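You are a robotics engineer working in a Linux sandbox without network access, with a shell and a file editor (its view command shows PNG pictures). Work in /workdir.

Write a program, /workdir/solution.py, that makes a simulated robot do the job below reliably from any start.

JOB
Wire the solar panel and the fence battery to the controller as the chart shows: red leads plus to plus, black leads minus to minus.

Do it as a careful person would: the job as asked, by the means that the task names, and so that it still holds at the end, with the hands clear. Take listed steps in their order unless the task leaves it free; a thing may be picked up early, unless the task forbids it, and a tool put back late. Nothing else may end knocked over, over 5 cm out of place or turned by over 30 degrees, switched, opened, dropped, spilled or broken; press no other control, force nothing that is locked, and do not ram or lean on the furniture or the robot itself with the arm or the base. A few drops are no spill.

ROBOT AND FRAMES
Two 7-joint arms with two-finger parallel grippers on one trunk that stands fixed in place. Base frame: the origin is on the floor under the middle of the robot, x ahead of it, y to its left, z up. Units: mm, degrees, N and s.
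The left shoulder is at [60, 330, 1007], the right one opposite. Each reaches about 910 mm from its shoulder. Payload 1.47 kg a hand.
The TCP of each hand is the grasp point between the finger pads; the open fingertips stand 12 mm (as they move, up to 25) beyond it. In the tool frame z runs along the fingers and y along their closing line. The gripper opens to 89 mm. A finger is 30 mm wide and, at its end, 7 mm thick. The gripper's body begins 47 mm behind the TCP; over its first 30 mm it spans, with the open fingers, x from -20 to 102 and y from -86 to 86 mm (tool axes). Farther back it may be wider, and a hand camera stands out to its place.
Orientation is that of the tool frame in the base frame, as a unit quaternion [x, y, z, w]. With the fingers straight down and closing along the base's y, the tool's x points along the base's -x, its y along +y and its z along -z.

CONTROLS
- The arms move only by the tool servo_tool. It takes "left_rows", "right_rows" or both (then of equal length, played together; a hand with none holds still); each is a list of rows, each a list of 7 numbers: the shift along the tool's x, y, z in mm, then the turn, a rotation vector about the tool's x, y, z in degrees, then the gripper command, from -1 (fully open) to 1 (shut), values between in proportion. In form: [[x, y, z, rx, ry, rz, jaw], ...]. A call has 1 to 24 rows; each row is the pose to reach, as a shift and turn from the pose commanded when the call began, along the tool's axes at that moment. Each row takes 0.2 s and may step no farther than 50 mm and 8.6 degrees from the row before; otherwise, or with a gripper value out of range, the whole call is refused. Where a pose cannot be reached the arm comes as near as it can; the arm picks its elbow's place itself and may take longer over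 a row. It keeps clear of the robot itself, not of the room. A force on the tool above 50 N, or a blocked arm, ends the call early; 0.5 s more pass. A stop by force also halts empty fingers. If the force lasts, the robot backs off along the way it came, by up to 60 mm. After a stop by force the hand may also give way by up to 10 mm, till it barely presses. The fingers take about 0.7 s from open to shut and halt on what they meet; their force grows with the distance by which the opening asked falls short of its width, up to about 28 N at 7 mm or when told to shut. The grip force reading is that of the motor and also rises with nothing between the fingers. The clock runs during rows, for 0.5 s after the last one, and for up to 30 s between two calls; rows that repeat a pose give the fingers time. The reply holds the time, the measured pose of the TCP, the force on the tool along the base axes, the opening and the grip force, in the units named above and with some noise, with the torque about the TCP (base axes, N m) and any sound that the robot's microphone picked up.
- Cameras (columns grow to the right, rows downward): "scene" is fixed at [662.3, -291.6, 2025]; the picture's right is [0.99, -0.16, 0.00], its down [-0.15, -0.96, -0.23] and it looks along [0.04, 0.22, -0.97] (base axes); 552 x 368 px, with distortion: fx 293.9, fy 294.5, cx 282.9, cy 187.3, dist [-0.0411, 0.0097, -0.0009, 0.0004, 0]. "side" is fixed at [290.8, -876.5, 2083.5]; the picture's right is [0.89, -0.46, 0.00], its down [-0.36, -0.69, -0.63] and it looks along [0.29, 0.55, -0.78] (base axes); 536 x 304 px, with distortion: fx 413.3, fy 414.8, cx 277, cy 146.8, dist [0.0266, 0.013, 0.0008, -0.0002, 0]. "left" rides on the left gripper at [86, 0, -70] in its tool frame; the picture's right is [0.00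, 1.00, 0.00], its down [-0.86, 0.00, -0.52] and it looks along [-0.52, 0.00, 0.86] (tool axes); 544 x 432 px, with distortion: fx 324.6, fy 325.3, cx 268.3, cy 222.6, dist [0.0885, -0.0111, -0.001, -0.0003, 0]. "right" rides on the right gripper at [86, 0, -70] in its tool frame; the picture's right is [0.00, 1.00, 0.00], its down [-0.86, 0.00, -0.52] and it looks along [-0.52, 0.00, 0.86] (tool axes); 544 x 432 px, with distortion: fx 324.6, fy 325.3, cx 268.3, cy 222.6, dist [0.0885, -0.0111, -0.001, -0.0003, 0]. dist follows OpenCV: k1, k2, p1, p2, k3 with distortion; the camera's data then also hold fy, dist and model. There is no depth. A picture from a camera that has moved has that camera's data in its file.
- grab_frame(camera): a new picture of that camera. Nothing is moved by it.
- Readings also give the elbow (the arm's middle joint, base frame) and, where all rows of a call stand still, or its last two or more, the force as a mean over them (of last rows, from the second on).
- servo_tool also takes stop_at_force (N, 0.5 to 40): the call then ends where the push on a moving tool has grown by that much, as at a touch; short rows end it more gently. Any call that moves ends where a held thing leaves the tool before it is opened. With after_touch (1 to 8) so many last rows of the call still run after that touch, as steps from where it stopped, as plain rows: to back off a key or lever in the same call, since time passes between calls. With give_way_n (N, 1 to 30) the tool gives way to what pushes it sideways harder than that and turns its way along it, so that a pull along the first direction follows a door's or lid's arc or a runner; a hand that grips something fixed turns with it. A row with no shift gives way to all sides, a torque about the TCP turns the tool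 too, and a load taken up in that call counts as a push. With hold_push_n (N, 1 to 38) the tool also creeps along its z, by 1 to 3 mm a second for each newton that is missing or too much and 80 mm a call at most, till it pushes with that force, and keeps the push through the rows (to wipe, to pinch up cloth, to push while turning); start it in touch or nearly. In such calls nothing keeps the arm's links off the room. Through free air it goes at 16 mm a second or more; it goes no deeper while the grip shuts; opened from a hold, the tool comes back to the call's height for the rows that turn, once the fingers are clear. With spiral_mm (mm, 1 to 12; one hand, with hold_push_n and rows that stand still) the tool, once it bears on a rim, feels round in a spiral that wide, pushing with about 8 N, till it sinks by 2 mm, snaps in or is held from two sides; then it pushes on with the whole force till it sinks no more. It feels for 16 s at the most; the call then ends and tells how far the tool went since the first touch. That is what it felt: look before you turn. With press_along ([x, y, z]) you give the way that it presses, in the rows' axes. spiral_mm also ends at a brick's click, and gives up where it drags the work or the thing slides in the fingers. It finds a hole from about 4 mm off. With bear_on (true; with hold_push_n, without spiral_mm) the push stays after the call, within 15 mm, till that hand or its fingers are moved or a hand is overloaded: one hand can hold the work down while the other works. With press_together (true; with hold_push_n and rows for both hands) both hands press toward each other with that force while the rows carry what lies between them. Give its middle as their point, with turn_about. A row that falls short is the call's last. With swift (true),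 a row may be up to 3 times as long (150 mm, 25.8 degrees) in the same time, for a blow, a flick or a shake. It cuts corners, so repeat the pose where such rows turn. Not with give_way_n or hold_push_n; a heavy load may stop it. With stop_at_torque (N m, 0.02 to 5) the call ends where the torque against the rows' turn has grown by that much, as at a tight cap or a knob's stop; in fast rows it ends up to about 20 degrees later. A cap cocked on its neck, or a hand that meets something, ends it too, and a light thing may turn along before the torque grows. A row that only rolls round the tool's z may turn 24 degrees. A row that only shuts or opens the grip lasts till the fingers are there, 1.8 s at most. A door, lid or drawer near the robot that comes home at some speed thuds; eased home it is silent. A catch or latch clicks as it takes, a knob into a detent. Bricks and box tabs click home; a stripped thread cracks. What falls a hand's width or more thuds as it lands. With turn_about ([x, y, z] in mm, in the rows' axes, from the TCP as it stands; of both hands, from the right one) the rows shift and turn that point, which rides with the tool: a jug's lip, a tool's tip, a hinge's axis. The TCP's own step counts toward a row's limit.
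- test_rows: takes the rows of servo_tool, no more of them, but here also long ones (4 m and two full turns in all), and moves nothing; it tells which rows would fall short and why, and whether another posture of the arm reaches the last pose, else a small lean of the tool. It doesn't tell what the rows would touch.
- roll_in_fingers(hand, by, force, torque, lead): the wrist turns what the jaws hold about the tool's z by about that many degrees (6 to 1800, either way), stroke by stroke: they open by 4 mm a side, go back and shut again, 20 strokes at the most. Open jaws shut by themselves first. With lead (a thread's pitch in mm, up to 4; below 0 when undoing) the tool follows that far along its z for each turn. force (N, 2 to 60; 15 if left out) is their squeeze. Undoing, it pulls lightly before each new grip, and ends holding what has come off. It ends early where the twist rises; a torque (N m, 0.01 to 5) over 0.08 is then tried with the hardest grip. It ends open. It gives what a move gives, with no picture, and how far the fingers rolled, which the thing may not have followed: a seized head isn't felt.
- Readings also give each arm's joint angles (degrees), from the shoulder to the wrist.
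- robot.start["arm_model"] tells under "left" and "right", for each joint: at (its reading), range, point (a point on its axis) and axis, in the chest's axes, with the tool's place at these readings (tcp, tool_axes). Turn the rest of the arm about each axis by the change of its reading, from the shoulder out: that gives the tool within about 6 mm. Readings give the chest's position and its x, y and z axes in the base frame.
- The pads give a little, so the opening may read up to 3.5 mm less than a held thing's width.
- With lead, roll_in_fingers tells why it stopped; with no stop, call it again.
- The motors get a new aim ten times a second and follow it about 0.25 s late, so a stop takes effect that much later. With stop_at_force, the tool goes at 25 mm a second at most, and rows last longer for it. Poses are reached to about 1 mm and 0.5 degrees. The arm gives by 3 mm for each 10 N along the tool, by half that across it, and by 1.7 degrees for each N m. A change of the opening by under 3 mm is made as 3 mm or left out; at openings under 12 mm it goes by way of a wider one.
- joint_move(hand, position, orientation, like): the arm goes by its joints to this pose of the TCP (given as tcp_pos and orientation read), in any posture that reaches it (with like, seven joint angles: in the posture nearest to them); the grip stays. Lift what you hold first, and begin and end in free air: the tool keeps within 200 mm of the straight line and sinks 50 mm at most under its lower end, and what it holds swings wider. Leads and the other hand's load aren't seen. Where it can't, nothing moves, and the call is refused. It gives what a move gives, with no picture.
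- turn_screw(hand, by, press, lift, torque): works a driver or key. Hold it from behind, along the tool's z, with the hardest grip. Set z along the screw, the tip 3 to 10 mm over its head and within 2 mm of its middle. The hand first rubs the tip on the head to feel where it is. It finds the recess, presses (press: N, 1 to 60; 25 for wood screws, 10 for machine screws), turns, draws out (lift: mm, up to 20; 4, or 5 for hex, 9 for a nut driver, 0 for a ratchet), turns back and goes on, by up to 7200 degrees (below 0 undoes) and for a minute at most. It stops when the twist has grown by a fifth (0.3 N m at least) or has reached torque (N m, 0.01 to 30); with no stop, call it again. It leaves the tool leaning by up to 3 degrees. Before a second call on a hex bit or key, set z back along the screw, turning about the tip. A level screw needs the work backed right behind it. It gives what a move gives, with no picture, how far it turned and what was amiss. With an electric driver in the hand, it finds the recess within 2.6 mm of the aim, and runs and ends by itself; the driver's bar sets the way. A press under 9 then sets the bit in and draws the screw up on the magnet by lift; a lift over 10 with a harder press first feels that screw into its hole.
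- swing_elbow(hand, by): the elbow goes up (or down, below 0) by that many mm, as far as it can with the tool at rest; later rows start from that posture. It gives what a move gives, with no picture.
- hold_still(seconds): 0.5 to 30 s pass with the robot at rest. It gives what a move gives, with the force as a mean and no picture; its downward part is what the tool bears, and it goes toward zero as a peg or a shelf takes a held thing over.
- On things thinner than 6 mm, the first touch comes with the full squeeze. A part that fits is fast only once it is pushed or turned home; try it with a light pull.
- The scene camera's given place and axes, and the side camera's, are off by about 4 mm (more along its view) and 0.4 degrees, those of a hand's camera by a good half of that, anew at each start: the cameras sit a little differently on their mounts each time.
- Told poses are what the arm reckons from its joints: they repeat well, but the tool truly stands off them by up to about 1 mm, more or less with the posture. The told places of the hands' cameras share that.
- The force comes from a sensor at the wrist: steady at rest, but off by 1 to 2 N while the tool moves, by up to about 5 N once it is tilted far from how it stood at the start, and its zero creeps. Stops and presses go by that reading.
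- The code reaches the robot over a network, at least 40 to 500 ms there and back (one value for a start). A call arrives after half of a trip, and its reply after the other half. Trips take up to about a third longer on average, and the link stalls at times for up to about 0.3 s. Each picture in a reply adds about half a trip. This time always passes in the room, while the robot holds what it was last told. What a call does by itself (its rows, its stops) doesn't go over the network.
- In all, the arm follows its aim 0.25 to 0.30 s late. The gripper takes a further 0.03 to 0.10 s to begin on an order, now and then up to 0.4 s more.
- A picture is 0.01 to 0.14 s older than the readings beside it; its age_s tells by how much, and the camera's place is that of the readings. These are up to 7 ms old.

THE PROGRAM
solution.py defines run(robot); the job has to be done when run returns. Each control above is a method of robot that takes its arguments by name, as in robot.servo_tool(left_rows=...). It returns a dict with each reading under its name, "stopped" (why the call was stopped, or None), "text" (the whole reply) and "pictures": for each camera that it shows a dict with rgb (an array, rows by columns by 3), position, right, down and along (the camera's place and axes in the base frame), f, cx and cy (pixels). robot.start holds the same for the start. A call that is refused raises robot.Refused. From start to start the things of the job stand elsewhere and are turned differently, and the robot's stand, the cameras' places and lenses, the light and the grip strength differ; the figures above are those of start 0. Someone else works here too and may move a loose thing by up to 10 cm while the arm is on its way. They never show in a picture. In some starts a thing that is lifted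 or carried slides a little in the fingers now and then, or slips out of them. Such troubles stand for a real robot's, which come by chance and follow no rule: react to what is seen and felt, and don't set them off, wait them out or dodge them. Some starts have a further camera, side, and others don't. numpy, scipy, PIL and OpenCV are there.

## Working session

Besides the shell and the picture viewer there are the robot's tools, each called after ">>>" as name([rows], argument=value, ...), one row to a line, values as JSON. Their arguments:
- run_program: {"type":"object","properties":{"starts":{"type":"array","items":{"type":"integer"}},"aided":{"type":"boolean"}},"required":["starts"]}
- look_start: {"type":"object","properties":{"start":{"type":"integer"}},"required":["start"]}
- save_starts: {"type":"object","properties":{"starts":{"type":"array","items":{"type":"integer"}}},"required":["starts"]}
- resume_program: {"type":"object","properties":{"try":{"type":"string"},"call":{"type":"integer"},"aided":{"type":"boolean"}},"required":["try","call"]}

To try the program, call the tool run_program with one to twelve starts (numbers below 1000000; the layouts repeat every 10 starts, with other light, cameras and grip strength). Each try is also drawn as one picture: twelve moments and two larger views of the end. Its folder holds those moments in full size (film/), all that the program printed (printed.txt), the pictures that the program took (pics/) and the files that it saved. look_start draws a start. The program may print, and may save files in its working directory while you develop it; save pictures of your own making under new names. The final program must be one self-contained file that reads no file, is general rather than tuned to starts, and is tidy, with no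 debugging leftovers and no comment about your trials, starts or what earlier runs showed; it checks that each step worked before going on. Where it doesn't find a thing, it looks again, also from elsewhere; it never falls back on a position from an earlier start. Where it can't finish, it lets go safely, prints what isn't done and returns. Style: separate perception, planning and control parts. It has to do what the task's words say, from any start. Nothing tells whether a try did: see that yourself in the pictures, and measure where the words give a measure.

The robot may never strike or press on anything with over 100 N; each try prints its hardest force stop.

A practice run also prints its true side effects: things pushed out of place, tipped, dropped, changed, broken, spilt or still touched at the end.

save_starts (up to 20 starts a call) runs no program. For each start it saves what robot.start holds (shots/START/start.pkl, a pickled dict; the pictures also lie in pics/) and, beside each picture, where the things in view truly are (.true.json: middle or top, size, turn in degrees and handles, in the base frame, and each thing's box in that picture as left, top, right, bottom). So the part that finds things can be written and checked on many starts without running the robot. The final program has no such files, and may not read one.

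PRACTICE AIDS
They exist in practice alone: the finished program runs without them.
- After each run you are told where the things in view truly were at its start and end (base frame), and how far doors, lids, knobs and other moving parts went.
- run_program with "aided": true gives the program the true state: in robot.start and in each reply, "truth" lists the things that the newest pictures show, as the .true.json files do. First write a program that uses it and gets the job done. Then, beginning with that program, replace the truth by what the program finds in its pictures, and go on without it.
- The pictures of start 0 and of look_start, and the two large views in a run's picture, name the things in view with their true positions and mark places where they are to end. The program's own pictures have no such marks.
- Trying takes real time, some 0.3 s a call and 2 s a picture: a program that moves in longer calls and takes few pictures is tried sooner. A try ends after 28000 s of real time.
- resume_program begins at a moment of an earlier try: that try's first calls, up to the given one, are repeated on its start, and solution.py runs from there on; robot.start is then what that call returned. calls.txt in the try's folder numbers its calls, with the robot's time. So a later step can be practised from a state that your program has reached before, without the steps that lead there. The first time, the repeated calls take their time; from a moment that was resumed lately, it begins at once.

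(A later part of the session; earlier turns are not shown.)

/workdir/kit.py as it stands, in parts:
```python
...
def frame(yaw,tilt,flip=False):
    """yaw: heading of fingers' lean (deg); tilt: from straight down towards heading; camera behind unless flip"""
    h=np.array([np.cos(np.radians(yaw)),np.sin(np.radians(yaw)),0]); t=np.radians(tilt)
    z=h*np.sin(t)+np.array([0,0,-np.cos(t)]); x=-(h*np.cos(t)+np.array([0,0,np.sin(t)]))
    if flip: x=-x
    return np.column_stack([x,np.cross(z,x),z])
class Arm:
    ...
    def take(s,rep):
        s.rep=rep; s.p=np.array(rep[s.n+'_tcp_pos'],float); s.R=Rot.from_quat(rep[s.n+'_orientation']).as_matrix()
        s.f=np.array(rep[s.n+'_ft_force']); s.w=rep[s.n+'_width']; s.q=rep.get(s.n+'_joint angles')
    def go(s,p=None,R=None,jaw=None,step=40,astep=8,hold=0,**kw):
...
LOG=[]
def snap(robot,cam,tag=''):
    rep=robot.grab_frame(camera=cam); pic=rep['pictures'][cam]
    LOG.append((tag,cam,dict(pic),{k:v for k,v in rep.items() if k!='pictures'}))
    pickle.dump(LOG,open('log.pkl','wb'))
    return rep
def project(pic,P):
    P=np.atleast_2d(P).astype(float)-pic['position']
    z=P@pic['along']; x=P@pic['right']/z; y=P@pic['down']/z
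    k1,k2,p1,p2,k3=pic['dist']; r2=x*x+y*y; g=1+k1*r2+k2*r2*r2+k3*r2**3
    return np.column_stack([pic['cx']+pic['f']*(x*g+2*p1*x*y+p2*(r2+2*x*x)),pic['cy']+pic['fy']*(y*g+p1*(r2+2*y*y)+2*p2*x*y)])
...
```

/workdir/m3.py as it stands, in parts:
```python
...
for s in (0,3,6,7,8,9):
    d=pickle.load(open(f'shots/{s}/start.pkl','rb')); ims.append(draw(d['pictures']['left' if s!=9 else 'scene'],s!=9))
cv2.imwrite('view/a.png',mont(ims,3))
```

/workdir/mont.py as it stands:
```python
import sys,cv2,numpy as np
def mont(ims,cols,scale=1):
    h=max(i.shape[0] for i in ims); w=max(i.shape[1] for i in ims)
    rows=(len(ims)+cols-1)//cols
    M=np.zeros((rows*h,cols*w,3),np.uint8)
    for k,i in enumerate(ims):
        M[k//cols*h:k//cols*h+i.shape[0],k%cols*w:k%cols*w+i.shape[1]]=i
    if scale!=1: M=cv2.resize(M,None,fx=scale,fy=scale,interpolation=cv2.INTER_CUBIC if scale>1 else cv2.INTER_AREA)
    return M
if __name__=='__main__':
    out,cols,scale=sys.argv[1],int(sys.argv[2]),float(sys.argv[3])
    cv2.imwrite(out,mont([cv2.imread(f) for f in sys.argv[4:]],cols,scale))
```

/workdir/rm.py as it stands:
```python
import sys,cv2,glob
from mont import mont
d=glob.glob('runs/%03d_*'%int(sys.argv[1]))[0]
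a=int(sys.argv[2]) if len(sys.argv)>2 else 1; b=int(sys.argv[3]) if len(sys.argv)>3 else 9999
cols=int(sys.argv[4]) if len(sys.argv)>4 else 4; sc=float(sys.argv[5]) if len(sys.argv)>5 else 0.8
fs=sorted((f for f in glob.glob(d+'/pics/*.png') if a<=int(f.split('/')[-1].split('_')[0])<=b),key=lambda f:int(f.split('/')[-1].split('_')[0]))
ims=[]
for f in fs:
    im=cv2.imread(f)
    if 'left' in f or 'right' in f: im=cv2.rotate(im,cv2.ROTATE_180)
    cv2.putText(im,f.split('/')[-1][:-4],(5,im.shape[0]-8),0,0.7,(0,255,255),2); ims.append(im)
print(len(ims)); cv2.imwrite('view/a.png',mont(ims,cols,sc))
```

>>> run_program(starts=[1], aided=true)

```text
start 1: the program ran to its end; ended at 132 s after 86 calls; force stops 0; side effects: none; picture: runs/005_start1/film.png
truly, at the start (base frame, mm): red lead middle [770.0, 485.0, 743.0]; red plug middle [881.0, 474.0, 747.0], turned -110.0 degrees; red plug middle [863.0, 423.0, 747.0], turned -110.0 degrees; black lead middle [542.0, 328.0, 743.0]; black plug middle [641.0, 377.0, 747.0], turned -78.0 degrees; black plug middle [652.0, 324.0, 747.0], turned -78.0 degrees; red lead middle [615.0, -298.0, 743.0]; red plug middle [726.0, -301.0, 747.0], turned -106.0 degrees; red plug middle [712.0, -353.0, 747.0], turned -106.0 degrees; black lead middle [665.0, -406.0, 743.0]; black plug middle [775.0, -414.0, 747.0], turned -108.0 degrees; black plug middle [759.0, -465.0, 747.0], turned -108.0 degrees; fence battery middle [749.0, -187.0, 793.0], turned -101.0 degrees
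truly, at the end (base frame, mm): red lead middle [584.0, 191.0, 760.0]; red plug middle [687.0, 265.0, 778.0], turned -90.0 degrees; red plug middle [687.0, 115.0, 778.0], turned -90.0 degrees; black lead middle [566.0, 277.0, 743.0]; black plug middle [636.0, 371.0, 747.0], turned -47.0 degrees; black plug middle [657.0, 325.0, 747.0], turned -46.0 degrees; red lead middle [615.0, -298.0, 743.0]; red plug middle [726.0, -301.0, 747.0], turned -106.0 degrees; red plug middle [712.0, -353.0, 747.0], turned -106.0 degrees; black lead middle [665.0, -406.0, 743.0]; black plug middle [775.0, -414.0, 747.0], turned -108.0 degrees; black plug middle [759.0, -465.0, 747.0], turned -108.0 degrees; fence battery middle [749.0, -187.0, 793.0], turned -101.0 degrees
 t 72.2 p [653.5 114.6 800.8] f [-0.8  0.3  0.1] w 14.0 q [ 62  48 -35  99 134  -6 -92] | eft hand): the force on the tool changed by as much as was a | []
probe (2.5, 0) depth -0.1 t 77.4 p [652.6 116.9 799.9] f [-0.8  0.3 -0.4] w 14.0 q [ 63  48 -36 100 134  -6 -91] | eft hand): the force on the tool changed by as much as was a | []
probe (-2.5, 0) depth 3.9 t 83.6 p [656.6 114.1 801.9] f [-1.6  1.6  0.1] w 14.0 q [ 60  48 -34  98 132  -7 -90] | eft hand): the force on the tool changed by as much as was a | []
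probe (0, 4) depth 4.8 t 89.7 p [657.5 114.  802.4] f [-5.9  1.1 -2. ] w 14.0 q [ 59  47 -31  98 130  -8 -89] |  | []
spiral t 92.6 p [666.8 114.2 802.6] f [-1.5  0.5 -0.9] w 14.0 q [ 54  47 -27  96 126 -10 -88] | ft hand): it sank and bears again, or is held from two sides | ['the left tool went since the first touch: [9.5, 0.3, 0.0]', 'heard: snap']
   spiral [([534.0, 355.0, 747.0], -17.0, 90), ([687.0, 114.0, 779.0], -90.0, 89)]
pull t 94.7 p [666.7 114.3 802.4] f [ 7.7 -1.  -3.1] w 14.0 q [ 56  47 -29  96 127  -9 -88] |  | []
   done [([534.0, 355.0, 747.0], -17.0, 90), ([687.0, 115.0, 778.0], -90.0, 90)]
above t 103.3 p [529.5 339.2 859.7] f [-0.8 -0.1  0.1] w 30.8 q [ 27  34 -18  94 161 -52 -84] |  | []
down t 105.8 p [529.9 339.8 770.5] f [-0.2 -0.1  0.1] w 30.8 q [ 24  42 -12  97 155 -43 -73] |  | []
shut t 107.5 p [529.7 339.8 770.3] f [-0.2 -0.2  0.2] w 14.0 q [ 24  42 -12  97 155 -43 -73] |  | []
   lift [([534.0, 355.0, 787.0], -17.0, 90), ([687.0, 115.0, 778.0], -90.0, 90)]
c1 t 114.4 p [584.4 265.2 801.4] f [ 0.2 -0.1 -0.2] w 14.0 q [  -3   30   20  107  141  -24 -134] |  | []
   mid [([601.0, 265.0, 778.0], -90.0, 90), ([687.0, 115.0, 778.0], -90.0, 90)]
near t 116.7 p [651.3 266.  801.2] f [-0.2 -0.3 -0.2] w 14.0 q [  -5   43   23   86  143  -33 -143] |  | []
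   near [([667.0, 266.0, 778.0], -90.0, 90), ([687.0, 115.0, 778.0], -90.0, 90)]
probe (0, 0) depth 4.9 t 120.4 p [661.7 265.3 801.1] f [-6.2 -0.7  0.8] w 14.0 q [  -5   46   24   81  143  -36 -144] |  | []
   probe [([678.0, 266.0, 778.0], -90.0, 90), ([687.0, 115.0, 778.0], -90.0, 90)]
push t 124.5 p [671.2 265.2 801.4] f [-21.2   0.9   5.8] w 14.0 q [  -5   49   26   76  142  -39 -146] |  | ['heard: snap']
   pushed [([687.0, 265.0, 778.0], -90.0, 89), ([687.0, 115.0, 778.0], -90.0, 90)]
pull t 128.1 p [670.5 265.6 800.6] f [ 6.7 -0.4 -3.8] w 14.0 q [  -5   47   25   79  141  -36 -144] |  | []
   done [([687.0, 265.0, 778.0], -90.0, 91), ([687.0, 115.0, 778.0], -90.0, 90)]
```

```bash
cd /workdir; head -32 runs/005_start1/printed.txt | cut -c1-170; python3 rm.py 5 1 999 5 0.62
```

```text
flip t 6.1 p [ 480.   300.1 1000.4] f [-0.2  0.   0.1] w 88.8 q [ 28 -11 -22 122  -4  68   8] |  | []
tilt t 8.0 p [650.2 400.4 950.9] f [ 0.3 -0.5 -0.1] w 88.8 q [ 18   8 -21 127  44   7 -45] |  | []
above t 10.1 p [844.5 430.3 861.6] f [0.  0.2 0.6] w 30.8 q [ -6  52  -5  72  60  27 -76] |  | []
down t 12.8 p [844.3 429.7 770.5] f [0.  0.2 0.1] w 30.8 q [ -8  62  -1  67  67  22 -85] |  | []
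shut t 14.7 p [844.1 430.1 770.5] f [0.2 0.2 0.1] w 14.0 q [ -8  62  -1  67  67  22 -85] |  | []
   lift [([881.0, 474.0, 747.0], -110.0, 90), ([863.0, 423.0, 778.0], -109.0, 90)]
c1 t 20.9 p [579.7 399.8 801.3] f [ 0.2  0.2 -0.5] w 14.0 q [   4   19  -10  128  152   14 -155] |  | []
   mid [([654.0, 470.0, 747.0], -96.0, 90), ([600.0, 400.0, 777.0], -89.0, 90)]
c2 t 25.6 p [580.  115.5 801.1] f [ 0.3  0.4 -0.3] w 14.0 q [  80   45  -49  113  152   -2 -102] |  | []
   mid [([547.0, 360.0, 747.0], -33.0, 90), ([600.0, 116.0, 777.0], -89.0, 90)]
near t 27.9 p [647.4 115.5 801. ] f [ 0.   0.2 -0.3] w 14.0 q [ 63  47 -37  99 142  -6 -99] |  | []
   near [([534.0, 355.0, 747.0], -16.0, 90), ([668.0, 116.0, 778.0], -89.0, 90)]
probe (0, 0) depth 6.1 t 31.7 p [658.8 114.2 801.3] f [ 2.1 -1.4 -0.9] w 14.0 q [ 60  48 -34  96 140  -7 -98] | eft hand): the force on the tool changed by as much as was
   probe [([534.0, 355.0, 747.0], -16.0, 90), ([679.0, 114.0, 778.0], -89.0, 90)]
probe (0, 1.5) depth 3.8 t 38.0 p [656.5 114.3 801.5] f [-4.3 -1.8  0.3] w 14.0 q [ 60  47 -34  97 139  -7 -98] |  | []
probe (0, -1.5) depth -0.0 t 43.7 p [652.7 115.9 799.5] f [-0.9  0.3 -0.1] w 14.0 q [ 61  48 -35  98 139  -6 -96] | eft hand): the force on the tool changed by as much as
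probe (0, 2.5) depth 4.2 t 49.7 p [656.9 114.  801.9] f [-5.4 -0.4 -0.5] w 14.0 q [ 59  47 -32  97 136  -8 -96] |  | []
probe (0, -2.5) depth 0.3 t 55.4 p [653.  114.8 797.1] f [-1.   0.2  0.2] w 14.0 q [ 60  48 -33  98 136  -7 -95] | eft hand): the force on the tool changed by as much as 
near t 58.1 p [647.2 114.9 797.8] f [-0.3  0.1 -0.3] w 14.0 q [ 65  48 -39 100 139  -4 -94] |  | []
   near [([534.0, 355.0, 747.0], -16.0, 90), ([668.0, 115.0, 774.0], -90.0, 90)]
probe (0, -4) depth -0.3 t 61.1 p [652.4 114.9 797.4] f [-0.8 -0.2  0.1] w 14.0 q [ 64  49 -38  99 138  -5 -93] | eft hand): the force on the tool changed by as much as w
   probe [([534.0, 355.0, 747.0], -16.0, 90), ([673.0, 115.0, 774.0], -90.0, 90)]
probe (1.5, 0) depth 0.3 t 66.5 p [653.  116.2 801.2] f [-0.6 -0.3 -0.2] w 14.0 q [ 62  47 -35  99 135  -6 -93] | eft hand): the force on the tool changed by as much as w
probe (-1.5, 0) depth 0.8 t 72.2 p [653.5 114.6 800.8] f [-0.8  0.3  0.1] w 14.0 q [ 62  48 -35  99 134  -6 -92] | eft hand): the force on the tool changed by as much as 
probe (2.5, 0) depth -0.1 t 77.4 p [652.6 116.9 799.9] f [-0.8  0.3 -0.4] w 14.0 q [ 63  48 -36 100 134  -6 -91] | eft hand): the force on the tool changed by as much as 
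probe (-2.5, 0) depth 3.9 t 83.6 p [656.6 114.1 801.9] f [-1.6  1.6  0.1] w 14.0 q [ 60  48 -34  98 132  -7 -90] | eft hand): the force on the tool changed by as much as 
probe (0, 4) depth 4.8 t 89.7 p [657.5 114.  802.4] f [-5.9  1.1 -2. ] w 14.0 q [ 59  47 -31  98 130  -8 -89] |  | []
spiral t 92.6 p [666.8 114.2 802.6] f [-1.5  0.5 -0.9] w 14.0 q [ 54  47 -27  96 126 -10 -88] | ft hand): it sank and bears again, or is held from two sides | ['the left 
   spiral [([534.0, 355.0, 747.0], -17.0, 90), ([687.0, 114.0, 779.0], -90.0, 89)]
pull t 94.7 p [666.7 114.3 802.4] f [ 7.7 -1.  -3.1] w 14.0 q [ 56  47 -29  96 127  -9 -88] |  | []
   done [([534.0, 355.0, 747.0], -17.0, 90), ([687.0, 115.0, 778.0], -90.0, 90)]
above t 103.3 p [529.5 339.2 859.7] f [-0.8 -0.1  0.1] w 30.8 q [ 27  34 -18  94 161 -52 -84] |  | []
27
```

View /workdir/view/a.png

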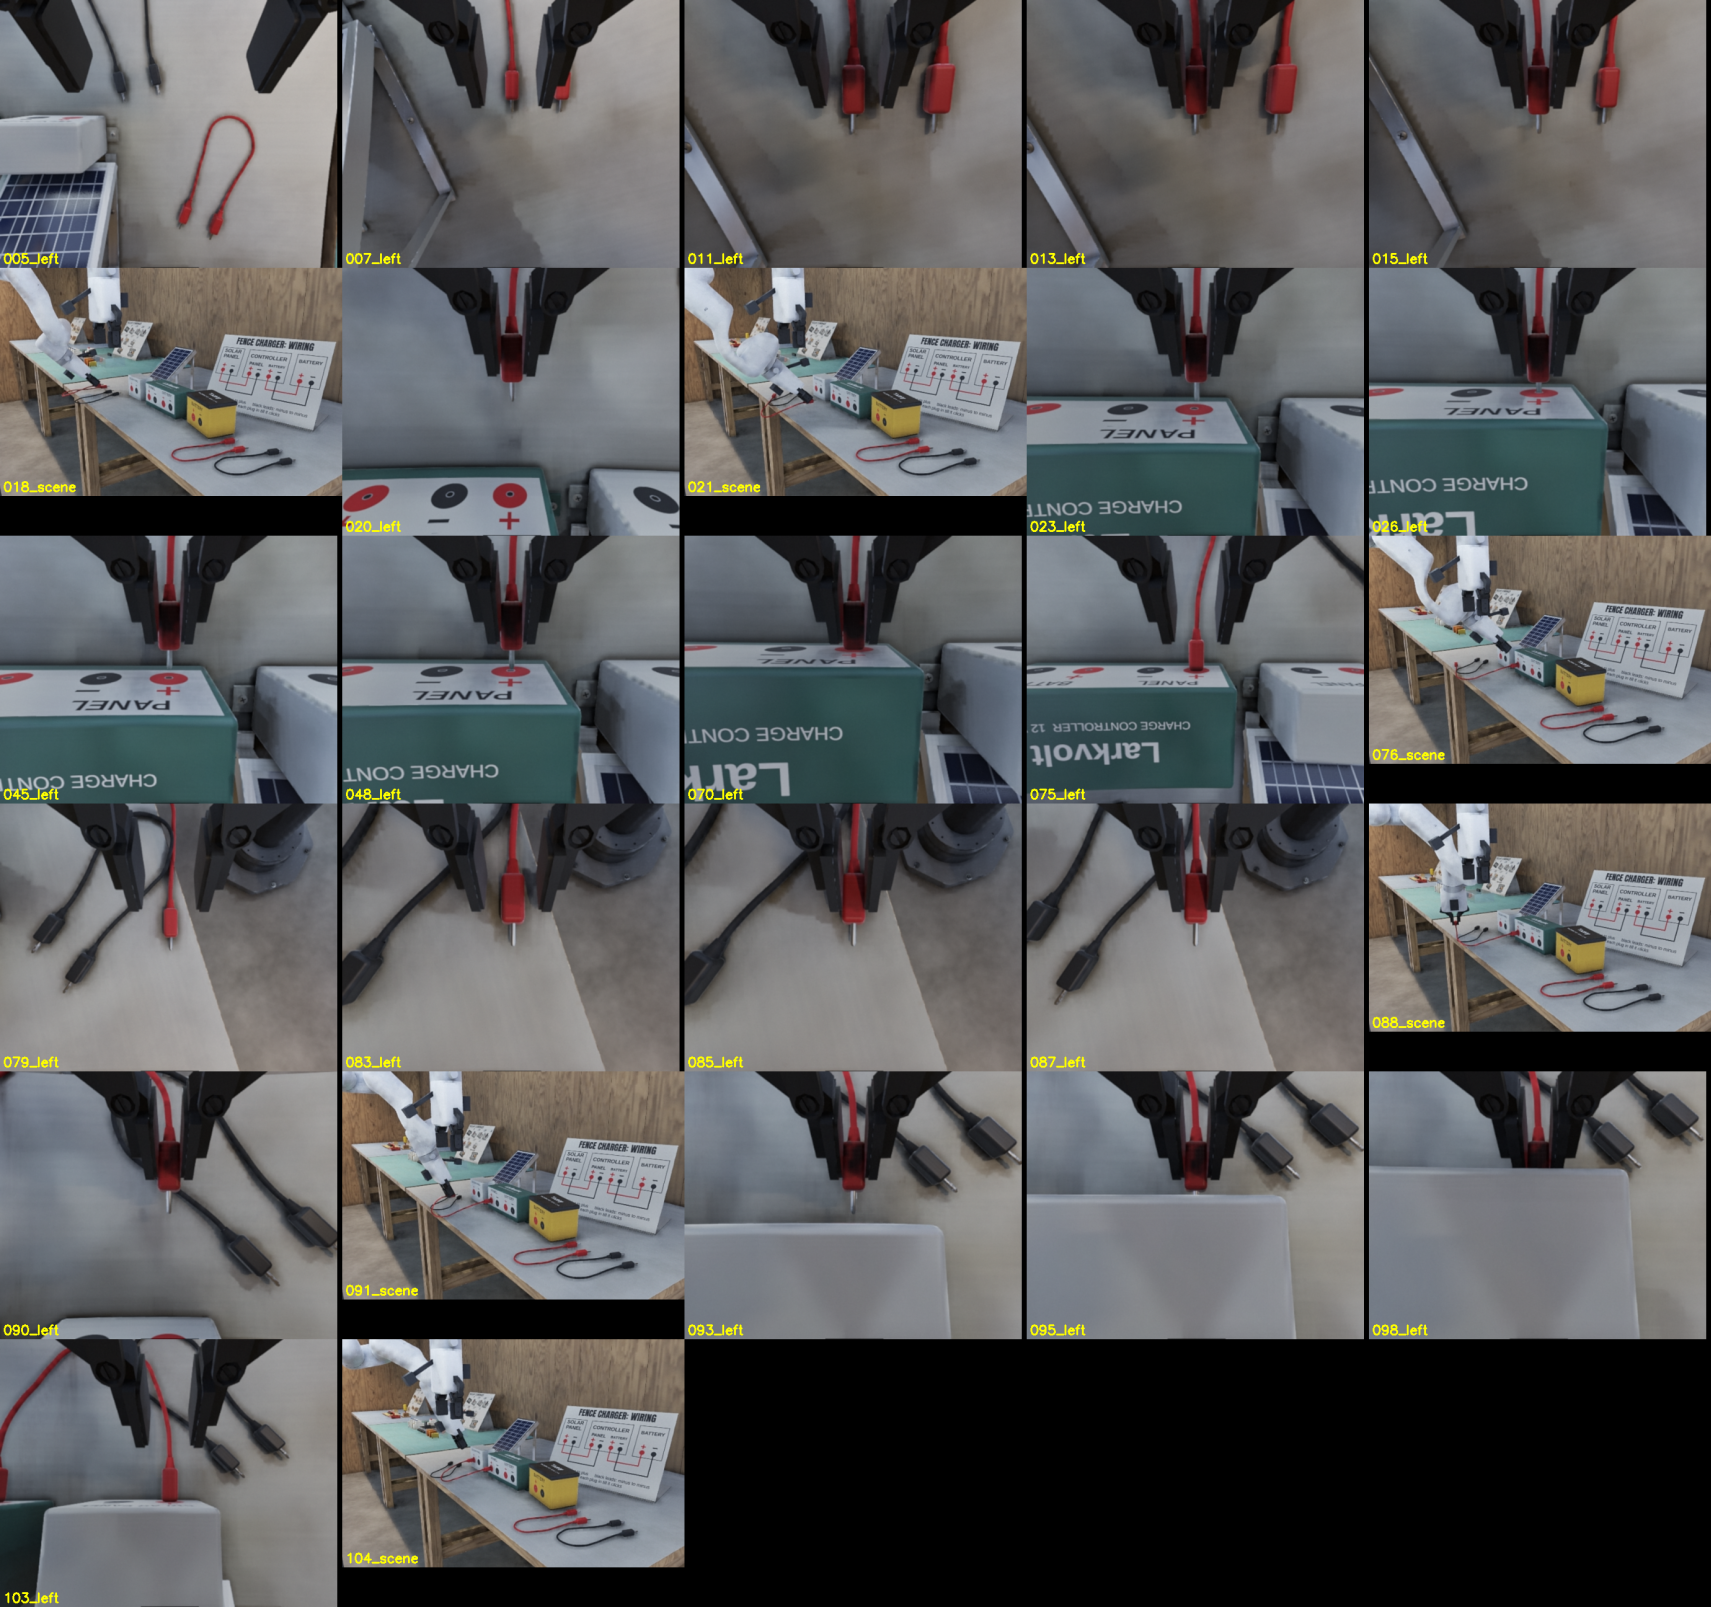

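```bash
cd /workdir; cat > exp5.py <<'E'
def jm(A,p,yaw,tilt):
    s=1 if A.n=='left' else -1
    az=np.degrees(np.arctan2(p[1]-330*s,p[0]-60)); R=frame(yaw,tilt,True)
    like=[-s*az,10,0,110,0,30,s*(yaw-az)]
    try:
        rep=A.r.joint_move(hand=A.n,position=[float(v) for v in p],orientation=[float(v) for v in Rot.from_matrix(R).as_quat()],like=[float(v) for v in like])
        A.take(rep); A.cp,A.cR=A.p,A.R
    except A.r.Refused as e:
        print('refused',p,yaw,tilt,e); A.go(p,R)
    print(A.n,np.round(p),yaw,tilt,'err',np.round(A.p-p,1),np.round(A.q).astype(int),A.rep['time_s'])
def view(A,cam,yaw,tilt,tag):
    R=frame(yaw,tilt,True); jm(A,np.array(cam)-R@[86,0,-70],yaw,tilt); snap(A.r,A.n,tag)
def run(robot):
    L=Arm(robot,'left'); R=Arm(robot,'right')
    T=robot.start['truth']
    jm(R,[430,-480,1080],-20,20)
    view(L,[600,430,1120],10,36,'top'); view(L,[740,430,1120],5,31,'top')
    view(L,[500,200,1060],-15,45,'dev'); view(L,[520,20,1060],-25,45,'dev')
    view(L,[560,60,930],-20,45,'sock');view(L,[560,240,930],-5,45,'sock')
    for A,s in((L,1),(R,-1)):
        if s<0:
            jm(L,[430,480,1080],20,20)
            view(R,[600,-370,1120],-5,36,'top'); view(R,[740,-330,1120],0,31,'top')
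            view(R,[500,-230,1060],10,45,'dev'); view(R,[520,-50,1060],20,45,'dev'); view(R,[540,-170,990],10,45,'sock')
        for col in('red','black'):
            P=[t for t in T if t['name']==col+' plug' and t['centre'][1]*s>0]
            if P:
                c=np.mean([t['centre'] for t in P],0); view(A,[min(c[0]-25,840),c[1],985 if s<0 else 950],0,36,'close')
    R.go(jaw=1,hold=2); snap(robot,'right','shut'); R.go(jaw=0.3,hold=2); snap(robot,'right','half')
    LOG.append(('start',None,None,{k:v for k,v in robot.start.items()})); pickle.dump(LOG,open('log.pkl','wb'))
E
cat kit.py exp5.py > solution.py
```

```text
(no output)
```

>>> run_program(starts=[2,3], aided=true)

```text
start 2: the program ran to its end; ended at 44 s after 36 calls; force stops 0; side effects: none; picture: runs/006_start2/film.png
truly, at the start (base frame, mm): red lead middle [598.0, 600.0, 743.0]; red plug middle [708.0, 582.0, 747.0], turned -113.0 degrees; red plug middle [687.0, 532.0, 747.0], turned -113.0 degrees; black lead middle [576.0, 284.0, 743.0]; black plug middle [648.0, 369.0, 747.0], turned -54.0 degrees; black plug middle [679.0, 325.0, 747.0], turned -54.0 degrees; red lead middle [788.0, -142.0, 743.0]; red plug middle [890.0, -188.0, 747.0], turned -128.0 degrees; red plug middle [855.0, -229.0, 747.0], turned -128.0 degrees; black lead middle [694.0, -511.0, 743.0]; black plug middle [764.0, -425.0, 747.0], turned -53.0 degrees; black plug middle [797.0, -468.0, 747.0], turned -53.0 degrees; fence battery middle [624.0, -88.0, 793.0], turned -70.0 degrees
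truly, at the end (base frame, mm): red lead middle [598.0, 600.0, 743.0]; red plug middle [708.0, 582.0, 747.0], turned -113.0 degrees; red plug middle [687.0, 532.0, 747.0], turned -113.0 degrees; black lead middle [576.0, 284.0, 743.0]; black plug middle [648.0, 369.0, 747.0], turned -54.0 degrees; black plug middle [679.0, 325.0, 747.0], turned -54.0 degrees; red lead middle [788.0, -142.0, 743.0]; red plug middle [890.0, -188.0, 747.0], turned -128.0 degrees; red plug middle [855.0, -229.0, 747.0], turned -128.0 degrees; black lead middle [694.0, -511.0, 743.0]; black plug middle [764.0, -425.0, 747.0], turned -53.0 degrees; black plug middle [797.0, -468.0, 747.0], turned -53.0 degrees; fence battery middle [624.0, -88.0, 793.0], turned -70.0 degrees
right [ 430 -480 1080] -20 20 err [ 0.  -0.1 -0.4] [-22 -32   0 134   1  57  -2] 3.4
left [ 572.  425. 1013.] 10 36 err [ 0.4 -0.4 -0. ] [-28 -12  18 137  11  19  -9] 6.8
left [ 702.  427. 1016.] 5 31 err [ 0.5 -0.1  0.2] [-14  14   6 104   2  31  -5] 8.5
left [489. 203. 950.] -15 45 err [-0.5  0.1  0.4] [ 16 -18  10 160  38  -9 -28] 10.6
left [510.  25. 950.] -25 45 err [-0.3  0.4 -0.1] [ 45   0 -18 134 -78   1  80] 13.9
left [549.  64. 820.] -20 45 err [-0.1  0.4  0.5] [ 56  26 -25 141   3 -29  14] 16.3
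left [549. 241. 820.] -5 45 err [-0.3 -0.1  0.2] [ 30  19 -17 153   4 -36   7] 18.5
left [644. 557. 843.] 0 36 err [ 0.2 -1.  -0.2] [-50  29  31 120  23   2 -50] 20.9
left [610. 347. 843.] 0 36 err [-0.2 -0.3  0.2] [ -7  16   7 139  10 -11 -11] 22.8
left [ 430  480 1080] 20 20 err [-0.3 -1.1 -0.3] [-22 -32   0 134   1  58  -2] 25.2
right [ 572. -368. 1013.] -5 36 err [-0.3  0.  -0. ] [ 21 -15 -25 139 -18  20  15] 26.8
right [ 702. -330. 1016.] 0 31 err [0.9 0.4 0.5] [  0  12   0 106   0  31   0] 28.3
right [ 489. -232.  950.] 10 45 err [-0.3 -0.1 -0.2] [  9 -19  16 161  47  -8 -33] 30.4
right [509. -54. 950.] 20 45 err [0.3 0.3 0.1] [-42 -13  76 147   0  -7  18] 32.5
right [ 529. -172.  880.] 10 45 err [0.  0.1 0.4] [ 38   6  -8 153  32 -25 -15] 35.0
right [ 812. -208.  878.] 0 36 err [ 0.2 -0.6 -0.4] [ 10  43  -1  84 -16  18  23] 37.2
right [ 727. -446.  878.] 0 36 err [0.4 0.8 0.2] [-15  29   7 109  22   8 -31] 40.0

start 3: the program ran to its end; ended at 42 s after 36 calls; force stops 0; side effects: none; picture: runs/006_start3/film.png
truly, at the start (base frame, mm): red lead middle [604.0, 569.0, 743.0]; red plug middle [715.0, 558.0, 747.0], turned -110.0 degrees; red plug middle [697.0, 507.0, 747.0], turned -110.0 degrees; black lead middle [534.0, 331.0, 743.0]; black plug middle [641.0, 361.0, 747.0], turned -88.0 degrees; black plug middle [643.0, 307.0, 747.0], turned -88.0 degrees; red lead middle [757.0, -293.0, 743.0]; red plug middle [853.0, -237.0, 747.0], turned -74.0 degrees; red plug middle [868.0, -289.0, 747.0], turned -73.0 degrees; black lead middle [563.0, -403.0, 743.0]; black plug middle [673.0, -395.0, 747.0], turned -100.0 degrees; black plug middle [664.0, -448.0, 747.0], turned -100.0 degrees; fence battery middle [705.0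, -190.0, 793.0], turned -121.0 degrees
truly, at the end (base frame, mm): red lead middle [604.0, 569.0, 743.0]; red plug middle [715.0, 558.0, 747.0], turned -110.0 degrees; red plug middle [697.0, 507.0, 747.0], turned -110.0 degrees; black lead middle [534.0, 331.0, 743.0]; black plug middle [641.0, 361.0, 747.0], turned -88.0 degrees; black plug middle [643.0, 307.0, 747.0], turned -88.0 degrees; red lead middle [757.0, -293.0, 743.0]; red plug middle [853.0, -237.0, 747.0], turned -74.0 degrees; red plug middle [868.0, -289.0, 747.0], turned -73.0 degrees; black lead middle [563.0, -403.0, 743.0]; black plug middle [673.0, -395.0, 747.0], turned -100.0 degrees; black plug middle [664.0, -448.0, 747.0], turned -100.0 degrees; fence battery middle [705.0, -190.0, 793.0], turned -121.0 degrees
right [ 430 -480 1080] -20 20 err [-0.3  0.1  0.1] [-22 -32  -1 134   0  57  -2] 3.7
left [ 572.  425. 1013.] 10 36 err [-0.4 -0.6 -0.1] [-30 -13  20 137  12  19  -9] 7.1
left [ 702.  427. 1016.] 5 31 err [ 0.2 -0.   0.2] [-15  14   6 104   1  32  -4] 8.7
left [489. 203. 950.] -15 45 err [0.  0.5 0.3] [ 18 -18   9 161  38  -9 -28] 10.7
left [510.  25. 950.] -25 45 err [ 0.3  0.  -0.2] [ 42   0 -15 134 -78   1  79] 13.9
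left [549.  64. 820.] -20 45 err [0.1 0.1 0.3] [ 56  26 -25 141   3 -29  14] 16.4
left [549. 241. 820.] -5 45 err [-0.   0.2 -0.2] [ 30  19 -18 153   4 -36   7] 17.9
left [653. 532. 843.] 0 36 err [-0.4 -0.1 -0.2] [-44  28  28 120  25   1 -48] 20.3
left [589. 334. 843.] 0 36 err [-0.2 -0.1 -0.1] [ -5  13   7 144  11 -13 -10] 22.2
left [ 430  480 1080] 20 20 err [ 0.1  0.  -0.3] [-22 -32   0 134   1  57  -3] 24.5
right [ 572. -368. 1013.] -5 36 err [ 0.   0.9 -0.2] [ 20 -15 -25 138 -18  20  14] 26.1
right [ 702. -330. 1016.] 0 31 err [-0.1  0.2 -0.7] [ -1  12   1 106   0  30   0] 27.6
right [ 489. -232.  950.] 10 45 err [-1.  -0.8 -0.8] [ 10 -19  15 161  46  -9 -32] 29.6
right [509. -54. 950.] 20 45 err [ 1.  -0.4 -0.2] [-42 -13  74 146  -3  -7  20] 31.7
right [ 529. -172.  880.] 10 45 err [ 0.3  0.1 -0.5] [ 38   6  -9 153  32 -25 -15] 34.2
right [ 807. -263.  878.] 0 36 err [-0.1  0.4 -0.2] [ 6 41 -1 89 -9 15 13] 36.4
right [ 615. -422.  878.] 0 36 err [-0.6 -0.7 -0.9] [-37  13  30 135  25  -3 -34] 38.2
```

```bash
cd /workdir; sed -i "s#^d=glob.*#d=glob.glob('runs/%03d_start%s'%(int(sys.argv[1].split(':')[0]),(sys.argv[1]+':*').split(':')[1]))[0]#; s#if 'left' in f or 'right' in f: im=.*#pass#" rm.py; python3 rm.py 6:3 1 999 5 0.62
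```

```text
17
```

View /workdir/view/a.png

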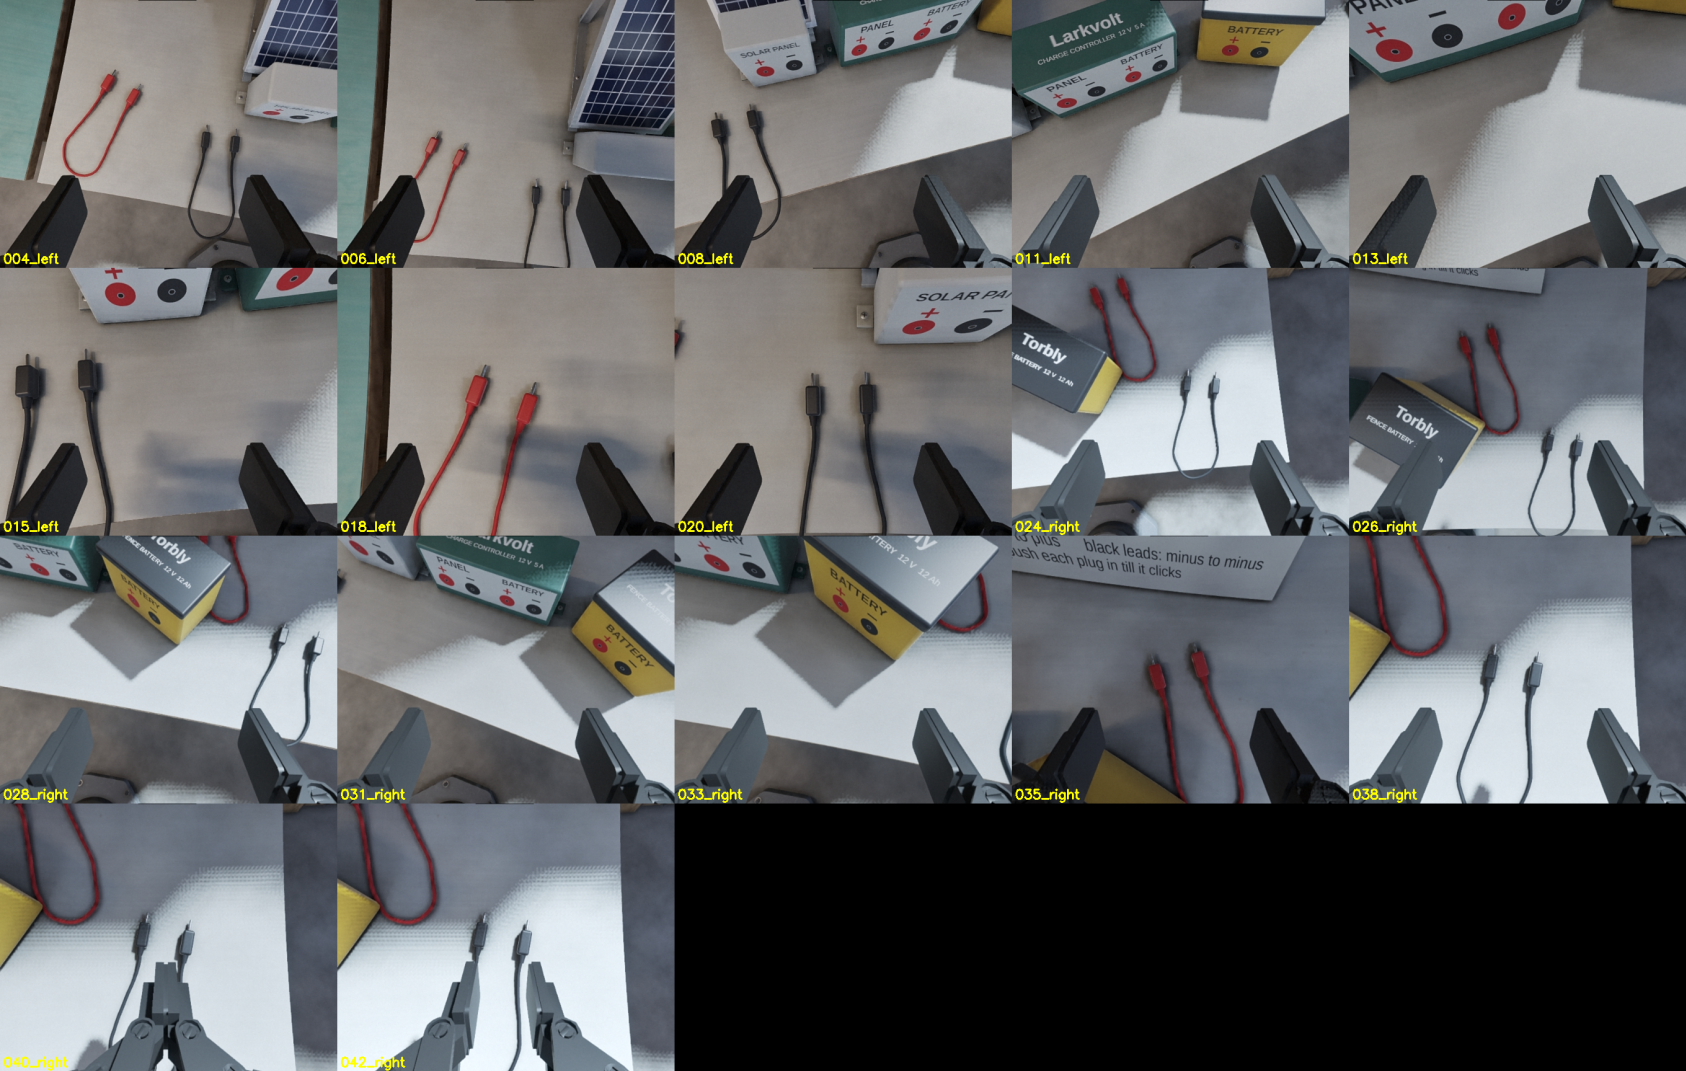

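>>> save_starts(starts=[20,21,22,23,24,25,26,27,28,29,30,31,32,33,34,35,36,37,38,39])

```text
shots/20: start.pkl, pics/000_scene.true.json, pics/000_right.true.json, pics/000_left.true.json, pics/000_side.true.json
shots/21: start.pkl, pics/000_scene.true.json, pics/000_right.true.json, pics/000_left.true.json, pics/000_side.true.json
shots/22: start.pkl, pics/000_scene.true.json, pics/000_right.true.json, pics/000_left.true.json, pics/000_side.true.json
shots/23: start.pkl, pics/000_scene.true.json, pics/000_right.true.json, pics/000_left.true.json, pics/000_side.true.json
shots/24: start.pkl, pics/000_scene.true.json, pics/000_right.true.json, pics/000_left.true.json, pics/000_side.true.json
shots/25: start.pkl, pics/000_scene.true.json, pics/000_right.true.json, pics/000_left.true.json, pics/000_side.true.json
shots/26: start.pkl, pics/000_scene.true.json, pics/000_right.true.json, pics/000_left.true.json, pics/000_side.true.json
shots/27: start.pkl, pics/000_scene.true.json, pics/000_right.true.json, pics/000_left.true.json, pics/000_side.true.json
shots/28: start.pkl, pics/000_scene.true.json, pics/000_right.true.json, pics/000_left.true.json, pics/000_side.true.json
shots/29: start.pkl, pics/000_scene.true.json, pics/000_right.true.json, pics/000_left.true.json, pics/000_side.true.json
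shots/30: start.pkl, pics/000_scene.true.json, pics/000_right.true.json, pics/000_left.true.json, pics/000_side.true.json
shots/31: start.pkl, pics/000_scene.true.json, pics/000_right.true.json, pics/000_left.true.json, pics/000_side.true.json
shots/32: start.pkl, pics/000_scene.true.json, pics/000_right.true.json, pics/000_left.true.json, pics/000_side.true.json
shots/33: start.pkl, pics/000_scene.true.json, pics/000_right.true.json, pics/000_left.true.json, pics/000_side.true.json
shots/34: start.pkl, pics/000_scene.true.json, pics/000_right.true.json, pics/000_left.true.json, pics/000_side.true.json
shots/35: start.pkl, pics/000_scene.true.json, pics/000_right.true.json, pics/000_left.true.json, pics/000_side.true.json
shots/36: start.pkl, pics/000_scene.true.json, pics/000_right.true.json, pics/000_left.true.json, pics/000_side.true.json
shots/37: start.pkl, pics/000_scene.true.json, pics/000_right.true.json, pics/000_left.true.json, pics/000_side.true.json
shots/38: start.pkl, pics/000_scene.true.json, pics/000_right.true.json, pics/000_left.true.json, pics/000_side.true.json
shots/39: start.pkl, pics/000_scene.true.json, pics/000_right.true.json, pics/000_left.true.json, pics/000_side.true.json
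```

>>> save_starts(starts=[1040,1041,1042,1043,1044,1045,1046,1047,1048,1049,500050,500051,500052,500053,500054,500055,500056,500057,500058,500059])

```text
shots/1040: start.pkl, pics/000_scene.true.json, pics/000_right.true.json, pics/000_left.true.json, pics/000_side.true.json
shots/1041: start.pkl, pics/000_scene.true.json, pics/000_right.true.json, pics/000_left.true.json, pics/000_side.true.json
shots/1042: start.pkl, pics/000_scene.true.json, pics/000_right.true.json, pics/000_left.true.json, pics/000_side.true.json
shots/1043: start.pkl, pics/000_scene.true.json, pics/000_right.true.json, pics/000_left.true.json, pics/000_side.true.json
shots/1044: start.pkl, pics/000_scene.true.json, pics/000_right.true.json, pics/000_left.true.json, pics/000_side.true.json
shots/1045: start.pkl, pics/000_scene.true.json, pics/000_right.true.json, pics/000_left.true.json, pics/000_side.true.json
shots/1046: start.pkl, pics/000_scene.true.json, pics/000_right.true.json, pics/000_left.true.json, pics/000_side.true.json
shots/1047: start.pkl, pics/000_scene.true.json, pics/000_right.true.json, pics/000_left.true.json, pics/000_side.true.json
shots/1048: start.pkl, pics/000_scene.true.json, pics/000_right.true.json, pics/000_left.true.json, pics/000_side.true.json
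shots/1049: start.pkl, pics/000_scene.true.json, pics/000_right.true.json, pics/000_left.true.json, pics/000_side.true.json
shots/500050: start.pkl, pics/000_scene.true.json, pics/000_right.true.json, pics/000_left.true.json, pics/000_side.true.json
shots/500051: start.pkl, pics/000_scene.true.json, pics/000_right.true.json, pics/000_left.true.json, pics/000_side.true.json
shots/500052: start.pkl, pics/000_scene.true.json, pics/000_right.true.json, pics/000_left.true.json, pics/000_side.true.json
shots/500053: start.pkl, pics/000_scene.true.json, pics/000_right.true.json, pics/000_left.true.json, pics/000_side.true.json
shots/500054: start.pkl, pics/000_scene.true.json, pics/000_right.true.json, pics/000_left.true.json, pics/000_side.true.json
shots/500055: start.pkl, pics/000_scene.true.json, pics/000_right.true.json, pics/000_left.true.json, pics/000_side.true.json
shots/500056: start.pkl, pics/000_scene.true.json, pics/000_right.true.json, pics/000_left.true.json, pics/000_side.true.json
shots/500057: start.pkl, pics/000_scene.true.json, pics/000_right.true.json, pics/000_left.true.json, pics/000_side.true.json
shots/500058: start.pkl, pics/000_scene.true.json, pics/000_right.true.json, pics/000_left.true.json, pics/000_side.true.json
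shots/500059: start.pkl, pics/000_scene.true.json, pics/000_right.true.json, pics/000_left.true.json, pics/000_side.true.json
```

```bash
cd /workdir; python3 - <<'E'
import cv2,glob,pickle,numpy as np
from mont import mont
from kit import *
ids=sorted(int(d.split('/')[1]) for d in glob.glob('shots/*'))
ims=[];F=[]
for s in ids:
    d=pickle.load(open(f'shots/{s}/start.pkl','rb')); p=d['pictures']['side']
    u,v=np.meshgrid(np.arange(680,-620,-8.),np.arange(1200,440,-8.)); P=np.dstack([v,u,u*0+740])
    m=project(p,P.reshape(-1,3)).reshape(*u.shape,2).astype(np.float32)
    im=cv2.remap(p['rgb'][...,::-1],m[...,0],m[...,1],cv2.INTER_LINEAR); cv2.putText(im,str(s),(2,14),0,0.5,(0,255,255),1); ims.append(im)
    l=d['pictures']['left']; F.append((l['f'],l['cx'],l['cy'],l['dist'][0],*l['rgb'].shape[:2],d['chest position'][2]))
print(np.min(F,0),np.max(F,0))
cv2.imwrite('view/a.png',mont(ims,10))
E
sed -i 's/^    print(A.n,np.round(p).*/    pass/; s/\[500,200,1060\],-15,45/[510,200,1040],-15,50/; s/\[520,20,1060\],-25,45/[530,20,1040],-25,50/; s/\[560,60,930\],-20,45/[600,60,930],-15,48/; s/\[560,240,930\],-5,45/[600,240,930],-5,48/; s/\[500,-230,1060\],10,45/[510,-230,1040],10,48/; s/\[520,-50,1060\],20,45/[530,-50,1040],20,48/' exp5.py; cat kit.py exp5.py > solution.py
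```

```text
[3.2460e+02 2.6830e+02 2.2260e+02 8.8500e-02 4.3200e+02 5.4400e+02
 1.0068e+03] [3.2460e+02 2.6830e+02 2.2260e+02 8.8500e-02 4.3200e+02 5.4400e+02
 1.0072e+03]
```

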